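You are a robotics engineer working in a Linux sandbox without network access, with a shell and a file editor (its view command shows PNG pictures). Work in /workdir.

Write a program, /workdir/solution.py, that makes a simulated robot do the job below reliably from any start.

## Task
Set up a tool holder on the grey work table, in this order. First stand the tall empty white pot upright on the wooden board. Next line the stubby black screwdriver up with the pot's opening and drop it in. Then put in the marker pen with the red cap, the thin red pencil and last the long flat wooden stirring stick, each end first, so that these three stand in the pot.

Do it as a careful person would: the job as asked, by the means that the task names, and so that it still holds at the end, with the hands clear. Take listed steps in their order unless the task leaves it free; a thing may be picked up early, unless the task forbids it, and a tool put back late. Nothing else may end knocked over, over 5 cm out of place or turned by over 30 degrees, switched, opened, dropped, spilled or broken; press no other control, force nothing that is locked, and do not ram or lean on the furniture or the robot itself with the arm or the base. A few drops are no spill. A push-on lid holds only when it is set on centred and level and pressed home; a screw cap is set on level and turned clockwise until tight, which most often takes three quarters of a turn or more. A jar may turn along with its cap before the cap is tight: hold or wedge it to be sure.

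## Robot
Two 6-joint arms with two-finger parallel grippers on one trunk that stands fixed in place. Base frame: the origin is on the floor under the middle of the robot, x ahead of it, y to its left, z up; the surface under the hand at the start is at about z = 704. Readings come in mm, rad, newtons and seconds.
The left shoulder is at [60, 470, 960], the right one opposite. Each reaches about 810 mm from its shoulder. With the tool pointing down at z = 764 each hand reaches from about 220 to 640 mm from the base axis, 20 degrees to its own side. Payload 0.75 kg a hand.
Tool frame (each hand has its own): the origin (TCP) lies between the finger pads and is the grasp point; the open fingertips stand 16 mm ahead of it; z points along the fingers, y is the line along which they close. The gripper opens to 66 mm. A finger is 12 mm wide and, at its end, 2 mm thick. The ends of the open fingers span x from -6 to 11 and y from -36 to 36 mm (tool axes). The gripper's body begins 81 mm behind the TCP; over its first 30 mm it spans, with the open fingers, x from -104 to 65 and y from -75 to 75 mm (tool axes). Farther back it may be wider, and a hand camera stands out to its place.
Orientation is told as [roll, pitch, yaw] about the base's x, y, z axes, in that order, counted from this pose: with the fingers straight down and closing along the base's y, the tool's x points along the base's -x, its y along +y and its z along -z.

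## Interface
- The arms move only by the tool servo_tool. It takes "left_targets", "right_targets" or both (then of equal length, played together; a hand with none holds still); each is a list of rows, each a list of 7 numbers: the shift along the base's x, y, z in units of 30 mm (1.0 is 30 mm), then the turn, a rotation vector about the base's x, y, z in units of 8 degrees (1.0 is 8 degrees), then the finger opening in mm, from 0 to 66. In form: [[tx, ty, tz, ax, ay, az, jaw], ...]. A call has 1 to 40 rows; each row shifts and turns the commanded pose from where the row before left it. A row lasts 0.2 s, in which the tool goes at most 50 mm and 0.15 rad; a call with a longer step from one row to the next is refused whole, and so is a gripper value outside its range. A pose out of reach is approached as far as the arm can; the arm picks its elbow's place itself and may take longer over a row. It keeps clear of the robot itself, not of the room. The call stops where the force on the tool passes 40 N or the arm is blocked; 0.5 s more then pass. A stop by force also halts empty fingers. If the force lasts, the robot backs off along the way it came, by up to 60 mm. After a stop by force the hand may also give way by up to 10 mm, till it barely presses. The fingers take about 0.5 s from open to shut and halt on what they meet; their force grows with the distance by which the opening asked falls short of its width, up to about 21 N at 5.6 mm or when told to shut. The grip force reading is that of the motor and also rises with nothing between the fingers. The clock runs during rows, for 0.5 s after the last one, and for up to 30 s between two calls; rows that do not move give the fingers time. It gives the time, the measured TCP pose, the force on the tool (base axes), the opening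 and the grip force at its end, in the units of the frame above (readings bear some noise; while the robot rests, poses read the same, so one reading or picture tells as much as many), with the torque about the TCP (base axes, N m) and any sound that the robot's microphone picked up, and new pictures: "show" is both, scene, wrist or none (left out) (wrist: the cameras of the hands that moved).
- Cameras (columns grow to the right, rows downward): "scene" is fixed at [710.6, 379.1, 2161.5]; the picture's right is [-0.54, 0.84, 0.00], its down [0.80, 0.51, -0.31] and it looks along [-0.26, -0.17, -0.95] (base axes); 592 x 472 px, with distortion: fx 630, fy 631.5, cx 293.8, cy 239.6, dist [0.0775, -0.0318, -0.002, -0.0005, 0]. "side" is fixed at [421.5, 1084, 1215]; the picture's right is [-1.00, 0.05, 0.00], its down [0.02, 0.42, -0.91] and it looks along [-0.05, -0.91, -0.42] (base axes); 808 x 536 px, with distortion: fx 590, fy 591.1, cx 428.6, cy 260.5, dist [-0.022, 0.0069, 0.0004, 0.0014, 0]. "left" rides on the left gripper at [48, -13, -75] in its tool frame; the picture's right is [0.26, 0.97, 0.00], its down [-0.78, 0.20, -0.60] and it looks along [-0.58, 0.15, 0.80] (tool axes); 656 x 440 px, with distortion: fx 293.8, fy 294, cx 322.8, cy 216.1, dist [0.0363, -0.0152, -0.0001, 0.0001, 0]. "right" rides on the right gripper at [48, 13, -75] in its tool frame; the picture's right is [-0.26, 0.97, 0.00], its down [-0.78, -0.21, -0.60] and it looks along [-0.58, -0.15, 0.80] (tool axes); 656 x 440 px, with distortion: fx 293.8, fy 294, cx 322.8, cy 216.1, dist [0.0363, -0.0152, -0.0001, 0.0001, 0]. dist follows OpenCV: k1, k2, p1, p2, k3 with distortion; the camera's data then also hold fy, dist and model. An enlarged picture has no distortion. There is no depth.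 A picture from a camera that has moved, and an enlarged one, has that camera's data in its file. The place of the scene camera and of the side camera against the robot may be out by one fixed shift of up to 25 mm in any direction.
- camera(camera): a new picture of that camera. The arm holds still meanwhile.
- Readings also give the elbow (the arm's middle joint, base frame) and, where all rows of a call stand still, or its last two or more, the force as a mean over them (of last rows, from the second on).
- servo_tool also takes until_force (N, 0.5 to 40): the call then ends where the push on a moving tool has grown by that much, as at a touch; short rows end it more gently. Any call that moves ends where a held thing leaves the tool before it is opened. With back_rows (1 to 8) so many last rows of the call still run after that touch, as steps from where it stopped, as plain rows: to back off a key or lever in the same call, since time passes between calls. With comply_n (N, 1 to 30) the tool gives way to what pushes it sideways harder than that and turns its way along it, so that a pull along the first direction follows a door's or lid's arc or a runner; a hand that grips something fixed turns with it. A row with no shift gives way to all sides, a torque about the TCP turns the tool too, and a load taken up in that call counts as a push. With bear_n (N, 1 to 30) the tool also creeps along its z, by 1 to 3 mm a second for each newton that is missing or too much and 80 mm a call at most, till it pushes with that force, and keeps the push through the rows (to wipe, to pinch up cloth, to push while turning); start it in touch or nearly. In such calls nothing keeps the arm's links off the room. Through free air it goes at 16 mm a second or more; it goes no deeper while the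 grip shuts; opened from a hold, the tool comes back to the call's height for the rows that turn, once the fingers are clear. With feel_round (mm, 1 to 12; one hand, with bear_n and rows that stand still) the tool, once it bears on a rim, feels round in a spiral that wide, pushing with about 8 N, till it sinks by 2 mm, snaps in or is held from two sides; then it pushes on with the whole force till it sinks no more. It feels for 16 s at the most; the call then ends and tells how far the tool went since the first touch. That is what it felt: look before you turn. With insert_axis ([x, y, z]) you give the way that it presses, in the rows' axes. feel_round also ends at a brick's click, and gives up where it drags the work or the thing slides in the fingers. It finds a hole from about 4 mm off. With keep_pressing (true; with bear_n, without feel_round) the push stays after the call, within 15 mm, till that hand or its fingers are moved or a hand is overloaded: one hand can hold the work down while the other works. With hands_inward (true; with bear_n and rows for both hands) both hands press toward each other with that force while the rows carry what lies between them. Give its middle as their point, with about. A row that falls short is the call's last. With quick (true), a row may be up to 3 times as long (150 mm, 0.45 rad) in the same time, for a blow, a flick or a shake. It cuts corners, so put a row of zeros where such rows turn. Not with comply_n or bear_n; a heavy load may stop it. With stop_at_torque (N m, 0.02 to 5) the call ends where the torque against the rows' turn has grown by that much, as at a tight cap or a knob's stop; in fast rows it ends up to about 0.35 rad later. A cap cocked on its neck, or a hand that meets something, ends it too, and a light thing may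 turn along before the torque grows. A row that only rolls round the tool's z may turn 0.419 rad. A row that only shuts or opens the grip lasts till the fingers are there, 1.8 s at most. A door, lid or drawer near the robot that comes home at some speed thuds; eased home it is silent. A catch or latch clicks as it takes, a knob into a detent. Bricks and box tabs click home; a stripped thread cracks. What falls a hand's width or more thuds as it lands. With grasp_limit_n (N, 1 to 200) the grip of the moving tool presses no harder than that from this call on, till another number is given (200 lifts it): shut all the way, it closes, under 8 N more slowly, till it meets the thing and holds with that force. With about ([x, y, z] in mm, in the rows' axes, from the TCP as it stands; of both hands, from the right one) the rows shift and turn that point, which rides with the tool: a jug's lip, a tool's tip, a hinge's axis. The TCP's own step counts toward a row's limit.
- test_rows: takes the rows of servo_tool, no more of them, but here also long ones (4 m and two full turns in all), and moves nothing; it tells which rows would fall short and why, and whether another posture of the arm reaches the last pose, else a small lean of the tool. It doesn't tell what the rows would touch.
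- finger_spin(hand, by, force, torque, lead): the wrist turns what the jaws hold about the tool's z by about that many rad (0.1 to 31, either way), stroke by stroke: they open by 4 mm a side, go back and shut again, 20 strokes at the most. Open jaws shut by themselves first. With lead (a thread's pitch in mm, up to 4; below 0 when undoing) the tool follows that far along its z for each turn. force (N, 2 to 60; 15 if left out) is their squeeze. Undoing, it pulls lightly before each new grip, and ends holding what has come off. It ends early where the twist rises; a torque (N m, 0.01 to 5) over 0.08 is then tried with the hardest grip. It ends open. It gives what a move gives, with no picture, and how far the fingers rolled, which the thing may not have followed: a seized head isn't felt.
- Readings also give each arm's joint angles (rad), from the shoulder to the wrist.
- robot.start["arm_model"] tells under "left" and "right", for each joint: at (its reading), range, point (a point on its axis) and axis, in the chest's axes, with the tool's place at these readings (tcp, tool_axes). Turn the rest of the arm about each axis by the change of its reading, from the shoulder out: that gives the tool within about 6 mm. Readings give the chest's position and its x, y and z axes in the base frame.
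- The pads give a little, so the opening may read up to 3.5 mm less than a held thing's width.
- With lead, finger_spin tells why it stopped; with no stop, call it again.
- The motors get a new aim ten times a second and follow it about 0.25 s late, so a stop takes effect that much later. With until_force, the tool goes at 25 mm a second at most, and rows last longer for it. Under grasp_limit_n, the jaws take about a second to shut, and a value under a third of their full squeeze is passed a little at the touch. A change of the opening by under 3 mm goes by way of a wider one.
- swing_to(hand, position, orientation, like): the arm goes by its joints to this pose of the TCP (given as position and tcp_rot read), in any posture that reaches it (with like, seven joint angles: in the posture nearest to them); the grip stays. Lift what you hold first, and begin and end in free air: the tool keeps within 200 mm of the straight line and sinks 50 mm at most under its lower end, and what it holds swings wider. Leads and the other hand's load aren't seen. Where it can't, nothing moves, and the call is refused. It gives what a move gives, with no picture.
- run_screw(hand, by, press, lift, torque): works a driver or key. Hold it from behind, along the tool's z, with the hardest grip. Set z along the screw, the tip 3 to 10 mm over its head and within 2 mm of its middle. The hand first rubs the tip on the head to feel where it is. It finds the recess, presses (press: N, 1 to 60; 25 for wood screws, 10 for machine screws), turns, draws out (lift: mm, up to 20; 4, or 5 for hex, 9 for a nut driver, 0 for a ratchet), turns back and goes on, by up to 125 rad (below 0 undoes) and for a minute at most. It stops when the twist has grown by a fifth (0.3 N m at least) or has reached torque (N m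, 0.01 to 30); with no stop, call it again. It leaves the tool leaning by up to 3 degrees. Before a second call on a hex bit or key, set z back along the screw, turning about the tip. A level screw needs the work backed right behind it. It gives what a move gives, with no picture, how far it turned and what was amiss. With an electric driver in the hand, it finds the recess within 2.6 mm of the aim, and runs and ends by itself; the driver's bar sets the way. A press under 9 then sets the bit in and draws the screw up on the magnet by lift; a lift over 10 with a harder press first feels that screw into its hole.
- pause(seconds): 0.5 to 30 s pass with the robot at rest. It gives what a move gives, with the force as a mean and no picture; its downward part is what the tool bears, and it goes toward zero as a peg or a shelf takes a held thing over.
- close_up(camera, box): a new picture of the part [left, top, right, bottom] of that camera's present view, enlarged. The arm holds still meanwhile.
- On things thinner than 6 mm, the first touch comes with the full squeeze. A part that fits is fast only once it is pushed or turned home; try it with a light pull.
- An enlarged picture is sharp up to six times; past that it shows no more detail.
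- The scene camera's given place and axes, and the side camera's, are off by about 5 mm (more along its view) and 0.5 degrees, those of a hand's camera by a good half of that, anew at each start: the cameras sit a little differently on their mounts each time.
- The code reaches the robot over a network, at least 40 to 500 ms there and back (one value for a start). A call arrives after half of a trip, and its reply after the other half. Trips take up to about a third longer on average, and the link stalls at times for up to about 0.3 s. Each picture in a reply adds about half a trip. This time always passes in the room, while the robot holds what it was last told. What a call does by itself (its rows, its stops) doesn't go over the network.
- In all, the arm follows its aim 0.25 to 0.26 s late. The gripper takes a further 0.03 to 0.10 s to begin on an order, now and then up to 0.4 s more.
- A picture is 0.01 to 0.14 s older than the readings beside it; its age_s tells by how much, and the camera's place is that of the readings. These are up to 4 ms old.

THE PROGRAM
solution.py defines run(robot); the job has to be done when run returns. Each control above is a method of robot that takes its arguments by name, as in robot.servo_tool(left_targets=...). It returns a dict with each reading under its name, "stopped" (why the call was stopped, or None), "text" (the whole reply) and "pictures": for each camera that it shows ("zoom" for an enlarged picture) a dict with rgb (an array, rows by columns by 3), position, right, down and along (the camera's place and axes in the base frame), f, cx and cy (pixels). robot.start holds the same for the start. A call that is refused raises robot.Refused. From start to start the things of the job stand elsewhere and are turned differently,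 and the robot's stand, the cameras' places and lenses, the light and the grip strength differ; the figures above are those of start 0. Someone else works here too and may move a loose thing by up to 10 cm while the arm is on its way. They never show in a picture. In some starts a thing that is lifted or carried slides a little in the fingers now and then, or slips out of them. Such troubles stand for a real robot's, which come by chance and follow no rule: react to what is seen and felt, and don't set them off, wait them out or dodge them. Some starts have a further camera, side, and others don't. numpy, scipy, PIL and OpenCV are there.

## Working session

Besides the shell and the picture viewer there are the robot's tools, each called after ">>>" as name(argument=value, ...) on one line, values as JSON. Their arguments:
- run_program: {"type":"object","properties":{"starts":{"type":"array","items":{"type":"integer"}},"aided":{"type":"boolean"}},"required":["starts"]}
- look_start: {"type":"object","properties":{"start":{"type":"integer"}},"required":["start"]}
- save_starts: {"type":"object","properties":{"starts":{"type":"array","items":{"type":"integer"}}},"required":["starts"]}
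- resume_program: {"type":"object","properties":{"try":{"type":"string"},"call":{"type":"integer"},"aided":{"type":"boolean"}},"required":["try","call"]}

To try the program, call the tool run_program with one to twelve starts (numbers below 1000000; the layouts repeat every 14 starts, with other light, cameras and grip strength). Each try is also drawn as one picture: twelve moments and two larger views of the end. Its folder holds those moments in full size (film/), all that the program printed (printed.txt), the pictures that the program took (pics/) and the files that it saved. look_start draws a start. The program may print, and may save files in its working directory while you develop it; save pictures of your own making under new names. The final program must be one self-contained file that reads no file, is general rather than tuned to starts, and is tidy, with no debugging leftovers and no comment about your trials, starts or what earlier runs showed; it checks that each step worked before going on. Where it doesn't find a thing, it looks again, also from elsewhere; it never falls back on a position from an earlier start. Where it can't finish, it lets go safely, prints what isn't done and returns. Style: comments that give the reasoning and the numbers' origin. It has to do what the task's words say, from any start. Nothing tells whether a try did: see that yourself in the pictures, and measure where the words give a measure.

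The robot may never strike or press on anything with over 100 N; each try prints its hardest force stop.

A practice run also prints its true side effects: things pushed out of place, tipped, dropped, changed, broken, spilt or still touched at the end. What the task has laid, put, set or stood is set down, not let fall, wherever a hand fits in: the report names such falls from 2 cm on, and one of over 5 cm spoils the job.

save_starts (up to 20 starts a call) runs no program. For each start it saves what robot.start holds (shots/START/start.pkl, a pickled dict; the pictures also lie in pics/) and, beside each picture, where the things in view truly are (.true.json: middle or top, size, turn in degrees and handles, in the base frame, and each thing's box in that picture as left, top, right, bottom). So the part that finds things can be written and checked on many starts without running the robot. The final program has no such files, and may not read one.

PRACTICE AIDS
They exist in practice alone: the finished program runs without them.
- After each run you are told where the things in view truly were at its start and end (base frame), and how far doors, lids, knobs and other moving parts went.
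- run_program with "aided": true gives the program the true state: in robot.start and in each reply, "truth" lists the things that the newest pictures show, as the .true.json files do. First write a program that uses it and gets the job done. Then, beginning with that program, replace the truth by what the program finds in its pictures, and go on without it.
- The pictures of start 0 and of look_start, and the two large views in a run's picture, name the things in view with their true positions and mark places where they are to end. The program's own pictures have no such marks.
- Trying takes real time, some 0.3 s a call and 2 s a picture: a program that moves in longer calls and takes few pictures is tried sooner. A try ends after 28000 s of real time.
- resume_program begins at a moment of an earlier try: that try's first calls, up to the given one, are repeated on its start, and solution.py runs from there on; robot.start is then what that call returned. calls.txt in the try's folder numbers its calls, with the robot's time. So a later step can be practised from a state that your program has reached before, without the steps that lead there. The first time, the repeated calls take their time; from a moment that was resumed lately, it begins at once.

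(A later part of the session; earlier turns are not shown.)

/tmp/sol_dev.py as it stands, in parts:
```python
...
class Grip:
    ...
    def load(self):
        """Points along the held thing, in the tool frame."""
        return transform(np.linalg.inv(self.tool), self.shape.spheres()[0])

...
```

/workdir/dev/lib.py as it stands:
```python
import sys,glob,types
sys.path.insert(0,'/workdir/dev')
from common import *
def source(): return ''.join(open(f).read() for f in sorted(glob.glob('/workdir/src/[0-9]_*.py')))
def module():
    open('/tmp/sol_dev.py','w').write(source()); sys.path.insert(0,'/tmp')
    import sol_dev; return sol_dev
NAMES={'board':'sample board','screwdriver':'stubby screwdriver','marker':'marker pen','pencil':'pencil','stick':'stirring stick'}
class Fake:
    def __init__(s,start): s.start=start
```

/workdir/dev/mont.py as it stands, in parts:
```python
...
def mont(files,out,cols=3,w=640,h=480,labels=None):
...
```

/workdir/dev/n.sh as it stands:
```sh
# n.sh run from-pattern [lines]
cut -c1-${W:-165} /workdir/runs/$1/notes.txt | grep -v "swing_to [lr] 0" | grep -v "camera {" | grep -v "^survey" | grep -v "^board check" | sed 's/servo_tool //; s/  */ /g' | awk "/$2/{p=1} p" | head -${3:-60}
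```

```bash
cd /workdir; W=200 sh dev/n.sh 050_start163 "===== stick" 75
```

```text
===== stick
STATE 5 stick call 295
locate stick 0.9997872859239578 [413.2 360.7 708. ] [ 0.99 -0.15 0. ]
locate stick 1.0000000149011612 [410.81 362.55 708. ] [-0.99 0.16 0. ]
PLAN stick left cost 0.35 end 1 slant 22 lean -0 goal [501.83 -25.04 839.01] [-0.16 0.04 -0.99]
 #304 l 1 t363.7 [473. 354. 769.] [0.23 0.81 1.36 0.09 1.37 0.06] F [-10. 2. 2.] P1.6 w 65.7 
 #305 l 1 t364.4 [476. 354. 772.] [0.23 0.81 1.34 0.09 1.38 0.06] F [-12. 3. -0.] P-0.3 w 65.7 
low look stick 0.5666666701436043 [-0.24 -0.8 0. ]
 #307 l 3 t365.8 [480. 354. 749.] [0.23 0.86 1.34 0.09 1.32 0.06] F [-2. -0. 4.] P5.0 w 47.7 
 #308 l 1 t366.6 [476. 356. 740.] [0.23 0.88 1.34 0.08 1.32 0.05] F [-7. 2. 4.] P4.4 w 47.7 
 #309 l 2 t367.6 [475. 354. 733.] [0.23 0.89 1.34 0.09 1.3 0.06] F [-2. 1. 6.] P6.3 w 47.7 
 #310 l 1 t368.3 [474. 354. 729.] [0.24 0.9 1.34 0.09 1.3 0.05] F [-8. 1. 5.] P5.2 w 47.7 
 #311 l 1 t369.1 [474. 356. 725.] [0.23 0.91 1.34 0.09 1.29 0.05] F [-10. 2. 6.] P5.6 w 47.7 
 #312 l 1 t369.9 [474. 356. 721.] [0.23 0.92 1.34 0.08 1.29 0.05] F [-17. 3. 8.] P7.5 w 47.7 
 #313 l 1 t370.6 [474. 356. 721.] [0.23 0.92 1.33 0.08 1.29 0.04] F [-23. 6. 13.] P12.5 w 47.3 
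 #314 l 1 t371.4 [474. 356. 721.] [0.23 0.92 1.33 0.09 1.29 0.05] F [-11. 2. 2.] P1.6 w 47.5 
touch 0.31072144318125083
 #315 l 2 t373.1 [474. 355. 721.] [0.23 0.92 1.33 0.09 1.29 0.06] F [ 3. -1. 2.] P3.1 w 20.8 
 #316 l 7 t375.0 [474. 356. 763.] [0.23 0.83 1.35 0.08 1.37 0.06] F [11. -4. -8.] P-9.4 w 20.8 
 #321 l 1 t380.6 [ 508. -15. 1053.] [ 1. 0.66 0.9 -0.78 0.94 1.02] F [-2. 3. 1.] P1.5 w 20.8 
 #322 l 1 t381.3 [ 508. -16. 1053.] [ 1. 0.66 0.9 -0.78 0.94 1.02] F [-8. 14. -7.] P-0.0 w 20.8 
 #323 l 1 t382.1 [ 508. -16. 1054.] [ 1. 0.66 0.9 -0.78 0.94 1.02] F [ 5. -6. -0.] P-2.8 w 20.8 
 #324 close_up {'camera': 'scene', 'box': [89, 118, 356, 385]}
HELD stirring stick middle off (tool axes) [-4.4 2.04 8.19] tilt 87 expected 80 z [872.0, 1113.0]
hover pot 0.9402916 [452. 2. 716.]
hover pot 0.9402916 [452. 2. 716.]
 #325 l 2 t383.3 [ 509. -15. 1035.] [ 1. 0.66 0.96 -0.81 0.89 1.07] F [ 11. -20. 3.] P-4.5 w 20.8 
 #326 l 1 t384.0 [ 510. -14. 1034.] [ 0.99 0.66 0.96 -0.82 0.89 1.09] F [ 11. -20. 0.] P-6.2 w 20.8 
 #327 l 1 t384.8 [ 510. -13. 1038.] [ 0.99 0.65 0.96 -0.83 0.89 1.09] F [ 14. -23. 2.] P-5.8 w 20.8 
 #328 l 15 t388.4 [507. -8. 970.] [ 1. 0.66 1.2 -1.07 0.72 1.43] F [ 2. -3. 6.] P4.5 w 20.8 
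 #329 l 5 t389.9 [509. -12. 943.] [ 1. 0.72 1.17 -1.04 0.73 1.41] F [-9. 15. 5.] P6.3 w 20.8 
 #330 l 3 t391.1 [510. -12. 942.] [ 1. 0.73 1.17 -1.07 0.73 1.43] F [-4. 7. 9.] P8.4 w 20.8 
 #331 l 3 t392.2 [512. -13. 941.] [ 1. 0.73 1.17 -1.09 0.73 1.44] F [-2. 7. 12.] P10.6 w 20.8 
 #332 l 3 t393.4 [511. -13. 940.] [ 1. 0.73 1.16 -1.07 0.73 1.42] F [-6. 11. 14.] P12.7 w 20.8 
 #333 l 3 t394.6 [512. -12. 939.] [ 1. 0.73 1.17 -1.09 0.73 1.44] F [ 1. -4. 20.] P15.2 w 20.9 
 #334 l 2 t395.5 [510. -11. 939.] [ 1. 0.73 1.16 -1.05 0.73 1.41] F [-2. 5. 13.] P10.9 w 20.8 
insert 40.12662889816352
 #335 l 11 t398.3 [507. -7. 999.] [ 1. 0.7 0.97 -0.8 0.94 1.08] F [ 2. -1. -8.] P-6.7 w 20.9 
 #336 l 6 t400.1 [ 511. -16. 1060.] [ 1. 0.67 0.85 -0.77 0.96 1. ] F [ 8. -13. -1.] P-5.8 w 20.8 
!!!!! Setback while putting in the stick: stopped (left hand): the force on the tool passed its limit at 47 N (the readings are from after the stop); the commanded pose is now the measured one
 #341 l 4 t406.6 [507. 346. 845.] [0.23 0.66 1.33 0.09 1.37 0.06] F [10. -2. 3.] P1.6 w 33.5 
 #342 l 8 t408.7 [504. 346. 920.] [0.23 0.59 1.19 0.09 1.6 0.08] F [ 0. -1. -8.] P-8.7 w 33.5 
 #343 l 2 t409.9 [505. 346. 922.] [0.23 0.59 1.19 0.09 1.61 0.08] F [-1. 1. -8.] P-7.8 w 65.9 
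===== stick
STATE 6 stick call 343
 #348 close_up {'camera': 'scene', 'box': [54, 123, 279, 348]}
 #349 close_up {'camera': 'scene', 'box': [180, 188, 418, 427]}
 #350 close_up {'camera': 'scene', 'box': [0, 69, 201, 270]}
 #351 close_up {'camera': 'scene', 'box': [325, 237, 559, 472]}
!!!!! Setback while putting in the stick: the pot is not to be seen upright
===== stick
STATE 7 stick call 373
 #377 close_up {'camera': 'scene', 'box': [54, 123, 279, 348]}
 #378 close_up {'camera': 'scene', 'box': [180, 188, 418, 427]}
 #379 close_up {'camera': 'scene', 'box': [0, 69, 201, 270]}
 #380 close_up {'camera': 'scene', 'box': [325, 237, 559, 472]}
!!!!! Setback while putting in the stick: the pot is not to be seen upright
===== stick
STATE 8 stick call 402
 #406 close_up {'camera': 'scene', 'box': [54, 123, 279, 348]}
 #407 close_up {'camera': 'scene', 'box': [180, 188, 418, 427]}
 #408 close_up {'camera': 'scene', 'box': [0, 69, 201, 270]}
 #409 close_up {'camera': 'scene', 'box': [325, 237, 559, 472]}
!!!!! Setback while putting in the stick: the pot is not to be seen upright
===== stick
STATE 9 stick call 431
 #435 close_up {'camera': 'scene', 'box': [54, 123, 279, 348]}
 #436 close_up {'camera': 'scene', 'box': [180, 188, 418, 427]}
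 #437 close_up {'camera': 'scene', 'box': [0, 69, 201, 270]}
 #438 close_up {'camera': 'scene', 'box': [325, 237, 559, 472]}
===== stand_pot
STATE 10 stand_pot call 442
 #447 close_up {'camera': 'scene', 'box': [54, 123, 279, 348]}
 #448 close_up {'camera': 'scene', 'box': [180, 188, 418, 427]}
 #449 close_up {'camera': 'scene', 'box': [0, 69, 201, 270]}
```

```bash
cd /workdir; W=200 sh dev/n.sh 050_start133 "PLAN stick" 110 | tail -80; grep -n "HELD\|!!!" runs/050_start127/notes.txt
```

```text
 #402 l 2 t522.4 [379. 96. 913.] [ 1.09 0.28 1.97 -1.28 0.61 1.78] F [ 2. -1. -8.] P-6.8 w 52.5 
 #403 l 2 t523.4 [379. 94. 927.] [ 1.09 0.26 1.97 -1.26 0.61 1.75] F [ 2. -5. -8.] P-7.2 w 52.5 
 #404 l 7 t525.5 [356. 97. 959.] [ 1.14 0.15 1.99 -1.17 0.68 1.68] F [ 7. -12. -6.] P-8.5 w 52.5 
 #405 l 7 t527.5 [ 355. 97. 1029.] [ 1.15 0.06 1.86 -0.94 0.8 1.36] F [ 2. -2. -8.] P-7.7 w 52.5 
 #406 l 2 t528.7 [ 355. 97. 1030.] [ 1.15 0.06 1.85 -0.94 0.81 1.36] F [ 2. -2. -7.] P-6.4 w 66.0 
TRUE mixing pot [337.0, 130.0, 781.0] yaw 101.0 tilt 0 [716.0, 846.0]
TRUE stubby screwdriver [334.0, 123.0, 736.0] yaw 14.0 tilt 22 [714.0, 759.0]
TRUE marker pen [358.0, 165.0, 788.0] yaw 55.0 tilt 96 [719.0, 857.0]
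TRUE pencil [335.0, 76.0, 805.0] yaw -96.0 tilt 94 [720.0, 891.0]
TRUE stirring stick [405.0, 101.0, 836.0] yaw -114.0 tilt 90 [716.0, 956.0]
refind pot 0.90476316 [334. 128. 716.]
in pot screwdriver 0.7953097224235535 [330.78 123.75 736.5 ] [0.97 0.25 0. ]
in pot marker 0.9146031588315964 [355.16 161.3 787.43] [0.14 0.23 0.96]
in pot pencil 0.8436767980456352 [331.82 67.2 806.05] [-0.01 -0.01 1. ]
in pot stick 0.2373543232679367 [389.18 112.97 834.13] [-0.23 0.25 -0.94]
TRUE mixing pot [337.0, 130.0, 781.0] yaw 101.0 tilt 0 [716.0, 846.0]
TRUE stubby screwdriver [334.0, 123.0, 736.0] yaw 14.0 tilt 22 [714.0, 759.0]
TRUE marker pen [358.0, 165.0, 788.0] yaw 55.0 tilt 96 [719.0, 857.0]
TRUE pencil [335.0, 76.0, 805.0] yaw -96.0 tilt 94 [720.0, 891.0]
TRUE stirring stick [405.0, 101.0, 836.0] yaw -114.0 tilt 90 [716.0, 956.0]
refind pot 0.8675619 [334. 128. 716.]
in pot screwdriver 0.8725953623652458 [330.78 123.75 736.5 ] [0.97 0.25 0. ]
in pot marker 0.8498780354857445 [353.88 161.94 787.42] [0.13 0.24 0.96]
in pot pencil 0.8350506201386452 [331.4 67.08 806.05] [-0.01 -0.01 1. ]
in pot stick 0.2248421646654606 [386.2 101.44 834.87] [-0.3 -0.13 -0.95]
!!!!! Setback while putting in the stick: the stick is not to be seen in the pot
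===== stick
STATE 8 stick call 414
TRUE mixing pot [337.0, 130.0, 781.0] yaw 101.0 tilt 0 [716.0, 846.0]
TRUE stubby screwdriver [334.0, 123.0, 736.0] yaw 14.0 tilt 22 [714.0, 759.0]
TRUE marker pen [358.0, 165.0, 788.0] yaw 55.0 tilt 96 [719.0, 857.0]
TRUE pencil [335.0, 76.0, 805.0] yaw -96.0 tilt 94 [720.0, 891.0]
TRUE stirring stick [405.0, 101.0, 836.0] yaw -114.0 tilt 90 [716.0, 956.0]
refind pot 0.8540758 [334. 128. 716.]
in pot screwdriver 0.8721117332577706 [330.78 123.75 736.5 ] [0.97 0.25 0. ]
in pot marker 0.8643722087144852 [354.5 161.62 787.43] [0.14 0.23 0.96]
in pot pencil 0.8411982581019402 [331.02 67.18 806.05] [ 0. -0.01 1. ]
in pot stick 0.23381371796131134 [303.16 97.03 820.75] [ 0.55 0.17 -0.82]
TRUE mixing pot [337.0, 130.0, 781.0] yaw 101.0 tilt 0 [716.0, 846.0]
TRUE stubby screwdriver [334.0, 123.0, 736.0] yaw 14.0 tilt 22 [714.0, 759.0]
TRUE marker pen [358.0, 165.0, 788.0] yaw 55.0 tilt 96 [719.0, 857.0]
TRUE pencil [335.0, 76.0, 805.0] yaw -96.0 tilt 94 [720.0, 891.0]
TRUE stirring stick [405.0, 101.0, 836.0] yaw -114.0 tilt 90 [716.0, 956.0]
refind pot 0.8822651 [335. 128. 716.]
in pot screwdriver 0.8194176629185677 [331.78 123.75 736.5 ] [0.97 0.25 0. ]
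in pot marker 0.8459672406315804 [353.93 162.62 787.45] [0.14 0.23 0.96]
in pot pencil 0.8463901206851006 [333.14 68. 806.09] [-0.03 -0.03 1. ]
in pot stick 0.23009807989001274 [389.33 117.35 831.18] [-0.26 0.31 -0.91]
locate stick -0.005949723767116666 [338.14 48.65 720. ] [ 0.98 -0.19 0. ]
 #424 close_up {'camera': 'scene', 'box': [64, 229, 262, 427]}
locate stick 0.24295173026621342 [282.96 86.62 720. ] [0.99 0.13 0. ]
 #425 close_up {'camera': 'scene', 'box': [195, 219, 397, 421]}
locate stick 0.23149576783180237 [281.03 88.03 720. ] [-1. -0.1 0. ]
 #426 close_up {'camera': 'scene', 'box': [0, 243, 187, 430]}
locate stick 0.0 [ 649.73 -493.09 708. ] [-0.45 -0.9 0. ]
 #427 close_up {'camera': 'scene', 'box': [330, 214, 526, 410]}
locate stick 0.0011443662224337459 [674.7 619.65 708. ] [ 0.33 -0.94 0. ]
locate stick -0.28693074616603553 [ 619.68 -293.97 708. ] [-0.41 -0.91 0. ]
locate stick 0.13407793268561363 [335.44 45.12 720. ] [0.79 0.61 0. ]
locate stick -0.10543191607575864 [ 585.44 -316.85 708. ] [ 0.35 -0.94 0. ]
locate stick -0.046334244310855865 [594.11 534.52 708. ] [ 0.18 -0.98 0. ]
!!!!! Setback while putting in the stick: the stick is not to be seen
===== stick
STATE 9 stick call 452
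TRUE mixing pot [337.0, 130.0, 781.0] yaw 101.0 tilt 0 [716.0, 846.0]
TRUE stubby screwdriver [334.0, 123.0, 736.0] yaw 14.0 tilt 22 [714.0, 759.0]
TRUE marker pen [358.0, 165.0, 788.0] yaw 55.0 tilt 96 [719.0, 857.0]
TRUE pencil [335.0, 76.0, 805.0] yaw -96.0 tilt 94 [720.0, 891.0]
TRUE stirring stick [405.0, 101.0, 836.0] yaw -114.0 tilt 90 [716.0, 956.0]
refind pot 0.8786471 [335. 128. 716.]
in pot screwdriver 0.8920783743262292 [331.78 123.75 736.5 ] [0.97 0.25 0. ]
in pot marker 0.9007586985826492 [354.96 161.74 787.41] [0.13 0.24 0.96]
in pot pencil 0.8386548087000847 [331.94 67.29 806.06] [-0.01 -0.01 1. ]
in pot stick 0.26029540598392487 [304.06 96.67 821.08] [ 0.54 0.17 -0.82]
TRUE mixing pot [337.0, 130.0, 781.0] yaw 101.0 tilt 0 [716.0, 846.0]
TRUE stubby screwdriver [334.0, 123.0, 736.0] yaw 14.0 tilt 22 [714.0, 759.0]
TRUE marker pen [358.0, 165.0, 788.0] yaw 55.0 tilt 96 [719.0, 857.0]
TRUE pencil [335.0, 76.0, 805.0] yaw -96.0 tilt 94 [720.0, 891.0]
TRUE stirring stick [405.0, 101.0, 836.0] yaw -114.0 tilt 90 [716.0, 956.0]
refind pot 0.8879574 [335. 128. 716.]
170:HELD stubby screwdriver middle off (tool axes) [ 2.48  0.45 -0.44] tilt 73 expected 70 z [868.0, 973.0]
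220:!!!!! Setback while putting in the marker: the marker is not where it was
256:!!!!! Setback while putting in the marker: stopped (right hand): the held thing left the tool; the commanded pose is now the measured one
323:HELD marker pen middle off (tool axes) [ 1.54 -1.    4.54] tilt 103 expected 77 z [873.0, 1010.0]
343:!!!!! Setback while putting in the marker: the marker has turned in the fingers
407:HELD marker pen middle off (tool axes) [ 3.87 -1.52  5.6 ] tilt 100 expected 76 z [871.0, 1008.0]
485:HELD pencil middle off (tool axes) [2.67 0.87 0.69] tilt 86 expected 78 z [873.0, 1043.0]
556:HELD stirring stick middle off (tool axes) [ 4.54 -2.12  0.06] tilt 82 expected 81 z [874.0, 1113.0]
```

View /workdir/runs/050_start163/film.png

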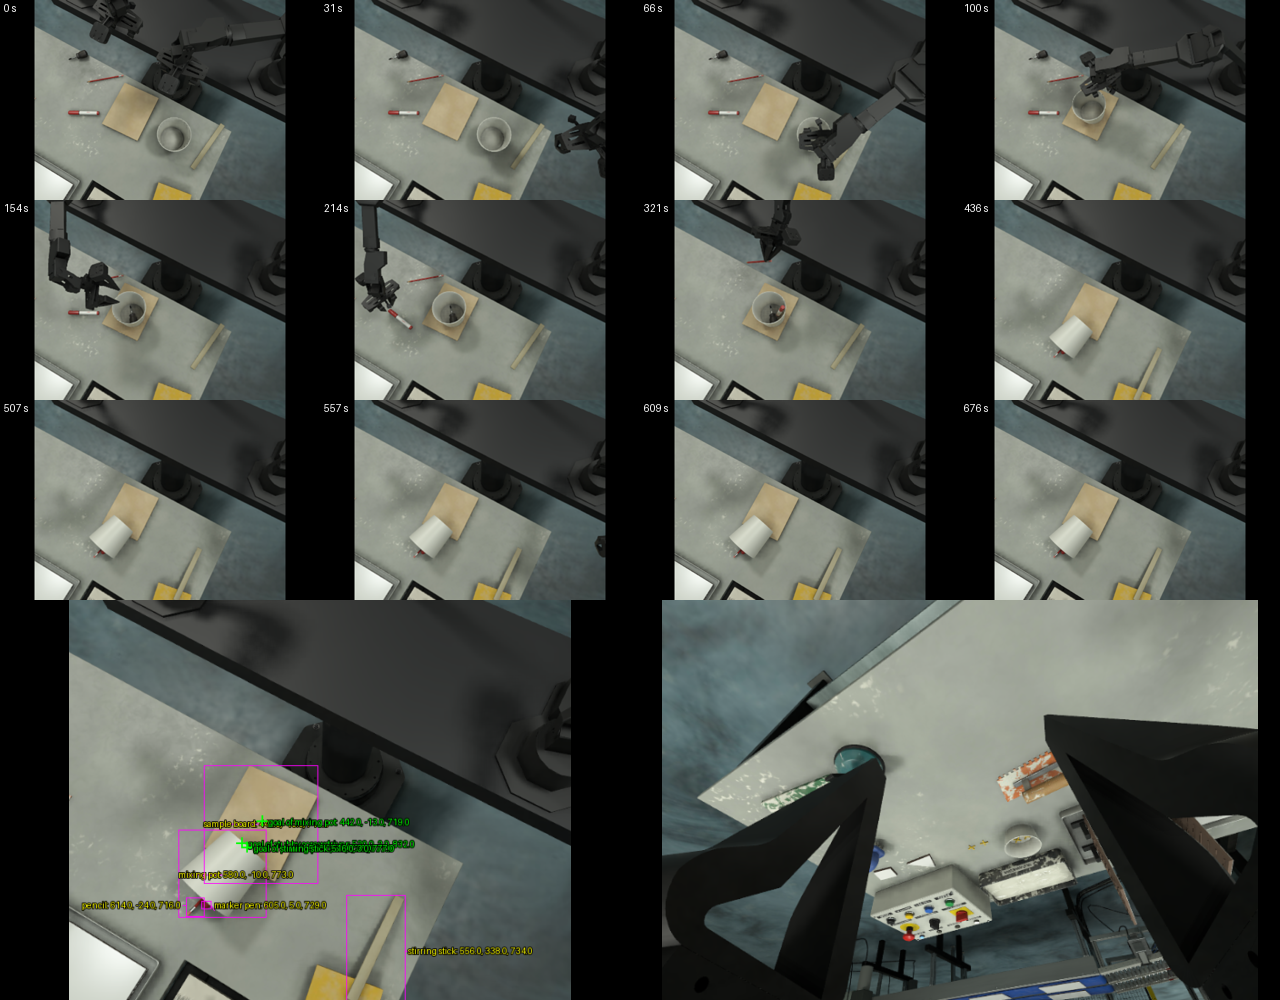

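```bash
cd /workdir; W=200 sh dev/n.sh 050_start133 "PLAN stick" 32 | grep -v "^ #3[678]"; grep -h "HELD stir\|PLAN stick" runs/050_*/notes.txt | cut -c1-150; python3 dev/thand.py 2>&1 | tail -3; python3 dev/tsw2.py; cat dev/tplan.py
```

```text
PLAN stick left cost 0.90 end -1 slant 30 lean 0 goal [385.83 101.96 839.01] [ 0.16 -0.04 0.99]
low look stick 0.6293158978223801 [ 3.36 4.1 -0. ]
touch 1.1960206964087092
 #390 l 1 t506.8 [ 384. 96. 1066.] [ 1.09 0.07 1.71 -0.85 0.85 1.21] F [-2. 4. -1.] P1.9 w 20.4 
 #391 close_up {'camera': 'scene', 'box': [174, 143, 391, 361]}
HELD stirring stick middle off (tool axes) [-9.09 2.62 16.63] tilt 90 expected 80 z [872.0, 1112.0]
hover pot 0.8388286 [336. 128. 716.]
hover pot 0.8388286 [336. 128. 716.]
 #392 l 2 t508.2 [ 385. 95. 1054.] [ 1.09 0.08 1.75 -0.9 0.81 1.27] F [-1. -0. 5.] P4.1 w 20.4 
 #393 l 1 t509.1 [ 384. 95. 1050.] [ 1.09 0.08 1.76 -0.91 0.8 1.28] F [ 0. -1. 7.] P4.7 w 20.4 
 #394 l 15 t512.7 [382. 93. 949.] [ 1.09 0.22 1.94 -1.22 0.64 1.69] F [-0. -2. 5.] P3.7 w 20.4 
 #395 l 3 t513.9 [382. 96. 939.] [ 1.09 0.23 1.95 -1.23 0.63 1.72] F [-1. -2. 5.] P3.8 w 20.4 
 #396 l 3 t515.2 [382. 96. 929.] [ 1.09 0.26 1.96 -1.26 0.62 1.76] F [1. 0. 6.] P5.0 w 20.4 
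 #397 l 2 t516.2 [381. 95. 920.] [ 1.09 0.27 1.98 -1.31 0.6 1.81] F [ 1. -2. 5.] P3.4 w 20.4 
 #398 l 2 t517.2 [381. 95. 916.] [ 1.09 0.28 1.98 -1.33 0.6 1.84] F [1. 0. 4.] P3.3 w 20.4 
 #399 l 1 t518.1 [380. 96. 911.] [ 1.09 0.29 1.98 -1.33 0.6 1.84] F [-1. 2. 5.] P4.2 w 20.4 
insert 4.553962212013971
 #400 l 8 t520.3 [379. 95. 908.] [ 1.09 0.29 1.98 -1.32 0.6 1.83] F [-2. 9. 2.] P3.2 w 52.5 
 #401 l 2 t521.4 [377. 97. 907.] [ 1.09 0.29 1.98 -1.27 0.61 1.77] F [ 0. 5. -5.] P-3.5 w 52.5 
 #402 l 2 t522.4 [379. 96. 913.] [ 1.09 0.28 1.97 -1.28 0.61 1.78] F [ 2. -1. -8.] P-6.8 w 52.5 
 #403 l 2 t523.4 [379. 94. 927.] [ 1.09 0.26 1.97 -1.26 0.61 1.75] F [ 2. -5. -8.] P-7.2 w 52.5 
PLAN stick left cost 1.36 end 1 slant 30 lean -0 goal [392.59 -90.56 838.15] [-0.15  0.15 -0.98]
PLAN stick left cost 1.22 end 1 slant 22 lean -0 goal [376.02 -95.32 839.22] [-0.04  0.15 -0.99]
HELD stirring stick middle off (tool axes) [-1.75 12.02  3.94] tilt 97 expected 81 z [876.0, 1115.0]
PLAN stick left cost 0.24 end -1 slant 22 lean 0 goal [465.34 -28.81 839.34] [0.04 0.14 0.99]
HELD stirring stick middle off (tool axes) [ 1.48  3.41 -1.84] tilt 99 expected 82 z [876.0, 1115.0]
PLAN stick left cost 0.28 end 1 slant 22 lean -0 goal [452.4   27.85 839.34] [-0.14  0.04 -0.99]
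HELD stirring stick middle off (tool axes) [ 4.54 -2.12  0.06] tilt 82 expected 81 z [874.0, 1113.0]
PLAN stick left cost 0.90 end -1 slant 30 lean 0 goal [385.83 101.96 839.01] [ 0.16 -0.04  0.99]
HELD stirring stick middle off (tool axes) [-9.09  2.62 16.63] tilt 90 expected 80 z [872.0, 1112.0]
PLAN stick left cost 1.01 end -1 slant 22 lean 0 goal [337.81  59.34 839.34] [-0.14  0.04  0.99]
HELD stirring stick middle off (tool axes) [ 3.38 -1.14  1.67] tilt 101 expected 82 z [875.0, 1112.0]
PLAN stick left cost 0.76 end 1 slant 22 lean -0 goal [449.95 -16.01 839.34] [-0.07 -0.12 -0.99]
HELD stirring stick middle off (tool axes) [ 5.66  1.08 -5.44] tilt 98 expected 82 z [874.0, 1114.0]
PLAN stick left cost 0.98 end 1 slant 30 lean -0 goal [433.11 -43.   839.34] [-0.14  0.   -0.99]
HELD stirring stick middle off (tool axes) [-2.13 -0.82  9.72] tilt 82 expected 82 z [873.0, 1113.0]
PLAN stick left cost 2.32 end 1 slant 22 lean -0 goal [ 357.05 -166.99  839.34] [ 0.07  0.12 -0.99]
HELD stirring stick middle off (tool axes) [ 3.21  4.34 -0.59] tilt 82 expected 82 z [873.0, 1113.0]
PLAN stick left cost 0.94 end -1 slant 13 lean 0 goal [567.    85.61 838.44] [-0.    0.2   0.98]
HELD stirring stick middle off (tool axes) [ 4.72 -1.11 -3.05] tilt 100 expected 79 z [872.0, 1110.0]
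PLAN stick left cost 0.35 end 1 slant 22 lean -0 goal [501.83 -25.04 839.01] [-0.16  0.04 -0.99]
HELD stirring stick middle off (tool axes) [-4.4   2.04  8.19] tilt 87 expected 80 z [872.0, 1113.0]
PLAN stick left cost 2.49 end 1 slant 30 lean -0 goal [409.02 -73.68 839.22] [-0.04 -0.15 -0.99]
HELD stirring stick middle off (tool axes) [ 4.86  3.92 -2.39] tilt 97 expected 81 z [875.0, 1114.0]
PLAN stick left cost 1.00 end -1 slant 30 lean 0 goal [415.   -99.89 839.34] [-0.    0.14  0.99]
HELD stirring stick middle off (tool axes) [ 1.55  4.29 -2.98] tilt 97 expected 82 z [876.0, 1115.0]
marker [('116', -24, 5, -45), ('116', -6, -4, -38), ('117', -5, 1, -38), ('117', -3, 1, 38), ('122', 6, -2, 31), ('122', 5, -3, 31), ('124', 11, 9, 38), ('124', 8, 8, 38), ('127', 2, 0, 38), ('127', 2, 2, 38), ('133', 3, 0, -31), ('133', 3, 0, -31), ('140', 0, 0, -31), ('140', 0, -1, -31), ('142', -7, 10, 31), ('142', -4, 11, 38), ('143', 0, -7, 38), ('143', 7, -6, 38), ('146', -6, -4, 38), ('146', -7, -3, 38), ('148', -6, 7, -31), ('163', 2, 0, 30), ('163', 6, -2, 31)]
pencil [('116', 12, -5, 30), ('116', 11, -8, 30), ('117', 1, 2, 30), ('117', 2, 2, 30), ('122', 1, 5, -30), ('122', 0, 6, -30), ('124', -6, 10, 30), ('124', -6, 9, 30), ('127', 1, -1, 29), ('127', -2, 0, 38), ('133', 2, 2, 30), ('133', 2, 2, 30), ('140', 2, -1, 13), ('140', 2, 1, 13), ('142', -1, -7, 30), ('142', -2, -6, 30), ('143', 2, -2, 30), ('143', 2, -1, 30), ('146', 16, -2, -30), ('146', 3, -5, -30), ('148', 2, 2, 38), ('148', 3, 1, 38), ('163', 2, 1, 30), ('163', 3, 2, 30)]
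stick [('116', 8, -6, 30), ('116', 4, -6, 30), ('117', 1, 4, 22), ('117', -1, 3, 22), ('122', -3, -2, 22), ('122', -1, -7, 22), ('124', 3, 6, 22), ('124', 3, 6, 22), ('127', -5, 3, 22), ('127', -3, 1, 22), ('133', 0, 4, 22), ('133', -2, 7, 13), ('140', 1, -4, 30), ('140', -1, 7, 13), ('142', -7, 7, 13), ('142', -8, 10, 13), ('143', -2, 6, 22), ('143', -1, 6, 22), ('146', -1, -2, 22), ('146', 0, -2, 22), ('148', -5, 6, 13), ('148', -5, 5, 13), ('163', 1, 4, -38)]
marker 0 75 [(0.03, '024rt73'), (0.01, '037rt73'), (0.0, '049.146'), (0.0, '049.146'), (0.0, '049.142'), (0.0, '049.142')]
     {12: [0.31, 0.23, 0.17, 0.11], 20: [0.35, 0.32, 0.24, 0.13]}
marker 1 75 [(0.16, '024rt73'), (0.09, '037rt79'), (0.06, '049.122'), (0.03, '019rt61'), (0.03, '016rt42'), (0.02, '049.122')]
     {12: [0.37, 0.27, 0.23, 0.16], 20: [0.49, 0.37, 0.35, 0.21]}
pencil 0 74 [(0.27, '049.146'), (0.26, '018rt48'), (0.06, '018rt48'), (0.0, '037rt85'), (0.0, '019rt67'), (-0.0, '016rt45')]
     {12: [0.81, 0.77, 0.74, 0.7], 20: [0.81, 0.8, 0.78, 0.77]}
pencil 1 74 [(0.27, '049.146'), (0.26, '018rt48'), (0.06, '018rt48'), (0.0, '037rt85'), (0.0, '019rt67'), (-0.0, '016rt45')]
     {12: [0.81, 0.77, 0.74, 0.7], 20: [0.81, 0.8, 0.78, 0.77]}
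stick 0 72 [(0.2, '021rt62'), (0.1, '021rt66'), (0.08, '049.122'), (0.08, '018rt48'), (0.04, '024rt73'), (0.03, '049.122')]
     {12: [0.69, 0.54, 0.43, 0.25], 20: [0.93, 0.85, 0.76, 0.56]}
stick 1 72 [(0.42, '018rt48'), (0.2, '021rt62'), (0.11, '049.122'), (0.07, '024rt73'), (0.06, '049.122'), (0.04, '021rt60')]
     {12: [0.38, 0.29, 0.22, 0.17], 20: [0.78, 0.75, 0.68, 0.51]}
import sys; sys.path.insert(0,'/workdir/dev')
from lib import *; import time
S=module()
def truth_room(d,T):
    arms=[S.Arm(Fake(d),h) for h in('left','right')]; room=S.Room(arms)
    t=T['sample board']; room.board=S.along(np.array(t['centre'],float),S.heading(np.radians(t['yaw'])))
    room.pot=np.r_[T['mixing pot']['centre'][:2],704.]
    for sh in S.TOOLS:
        t=T[NAMES[sh.name]]; room.things[sh]=S.along(np.r_[t['centre'][:2],704+sh.height/2],S.heading(np.radians(t['yaw'])))
    p=d['pictures']['scene']; room.map_table(S.View(p,S.camera_pose(p),[s for a in arms for s in a.solids()],room.board))
    return arms,room
def play(arms,room):
    for sh in S.TOOLS:
        t0=time.time()
        c,g,rel=S.plan_grip(arms,room,sh)
        if c>S.AWKWARD:
            c2,g2,spot=S.plan_regrip(arms,room,sh,15)
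            print('   regrip? %.1f %.1f'%(c,c2),room.things[sh][:2,3],room.things[sh][:2,0],None if spot is None else (spot[:2,3],spot[:2,0]))
            if c2+1.0<c: room.things[sh]=spot; c,g,rel=S.plan_grip(arms,room,sh)
        if g is None: print('   !!!',sh.name); del room.things[sh]; continue
        pick=room.things[sh]@g.tool; P=rel@np.linalg.inv(g.tool)
        hand=g.arm.hand_points(sh.width+12,11); cs,rs=sh.spheres()
        print('  ',sh.name[:3],g.arm.side[0],'c%.2f'%c,'slant %.0f'%np.degrees(np.arcsin(pick[2,0])),'cl %.0f'%room.clearance(S.transform(pick,g.arm.hand_points(sh.width+26,11)),sh),g.arm.solve(pick),g.arm.solve(rel),'tilt %.0f'%np.degrees(np.arccos(abs(P[2,0]))),'az %.0f'%np.degrees(np.arctan2(P[1,0]*P[2,0],P[0,0]*P[2,0])),'roll %.0f'%np.degrees(np.arcsin(abs(P[2,1])/np.hypot(P[2,1],P[2,2]))),'z %.0f'%(P[2,3]-room.pot[2]),'gap %.0f'%room.clearance(S.transform(rel,hand),sh),'foot %.0f'%(room.from_things(S.transform(P,cs),sh)-rs).min(),'%.1fs'%(time.time()-t0))
        if sh is S.SCREWDRIVER: P=S.along(room.pot+[0,0,20],S.unit(P[:3,0]*[1,1,0]))
        room.things[sh]=P
if __name__=='__main__':
  for s in map(int,sys.argv[1:]):
    d,T=load(s); arms,room=truth_room(d,T); t0=time.time()
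    for a in arms: S.plan_calibration(a,room)
    arm,f,l,tg=S.plan_pot(arms,room)
    print(s,'pot',arm.side,tg,arm.solve(S.shifted(f,room.pot)),arm.solve(S.shifted(l,tg)),'off %.0f'%np.linalg.norm(tg[:2]-room.board[:2,3]),'%.1fs'%(time.time()-t0))
    room.pot=tg; play(arms,room)
```

```bash
cd /workdir; cat > /tmp/v.py <<'EOF'
import sys; sys.path.insert(0,'/workdir/dev')
from lib import *; import pickle,glob
ims=[];labs=[]
for r in (133,163,144,146,148,124):
    log,V=pickle.load(open('runs/050_start%d/log.pkl'%r,'rb'))
    v=[v for v in V if 'lower_into_pot' in v['stack']][-1]
    im=cv2.imdecode(v['picture']['rgb'],1); h,w=im.shape[:2]
    ims.append(im[h//5:h*9//10,w//8:w*7//8]); labs.append(str(r))
mont(ims,'/tmp/v.png',3,520,480,labs)
EOF
python3 /tmp/v.py
```

```text
(no output)
```

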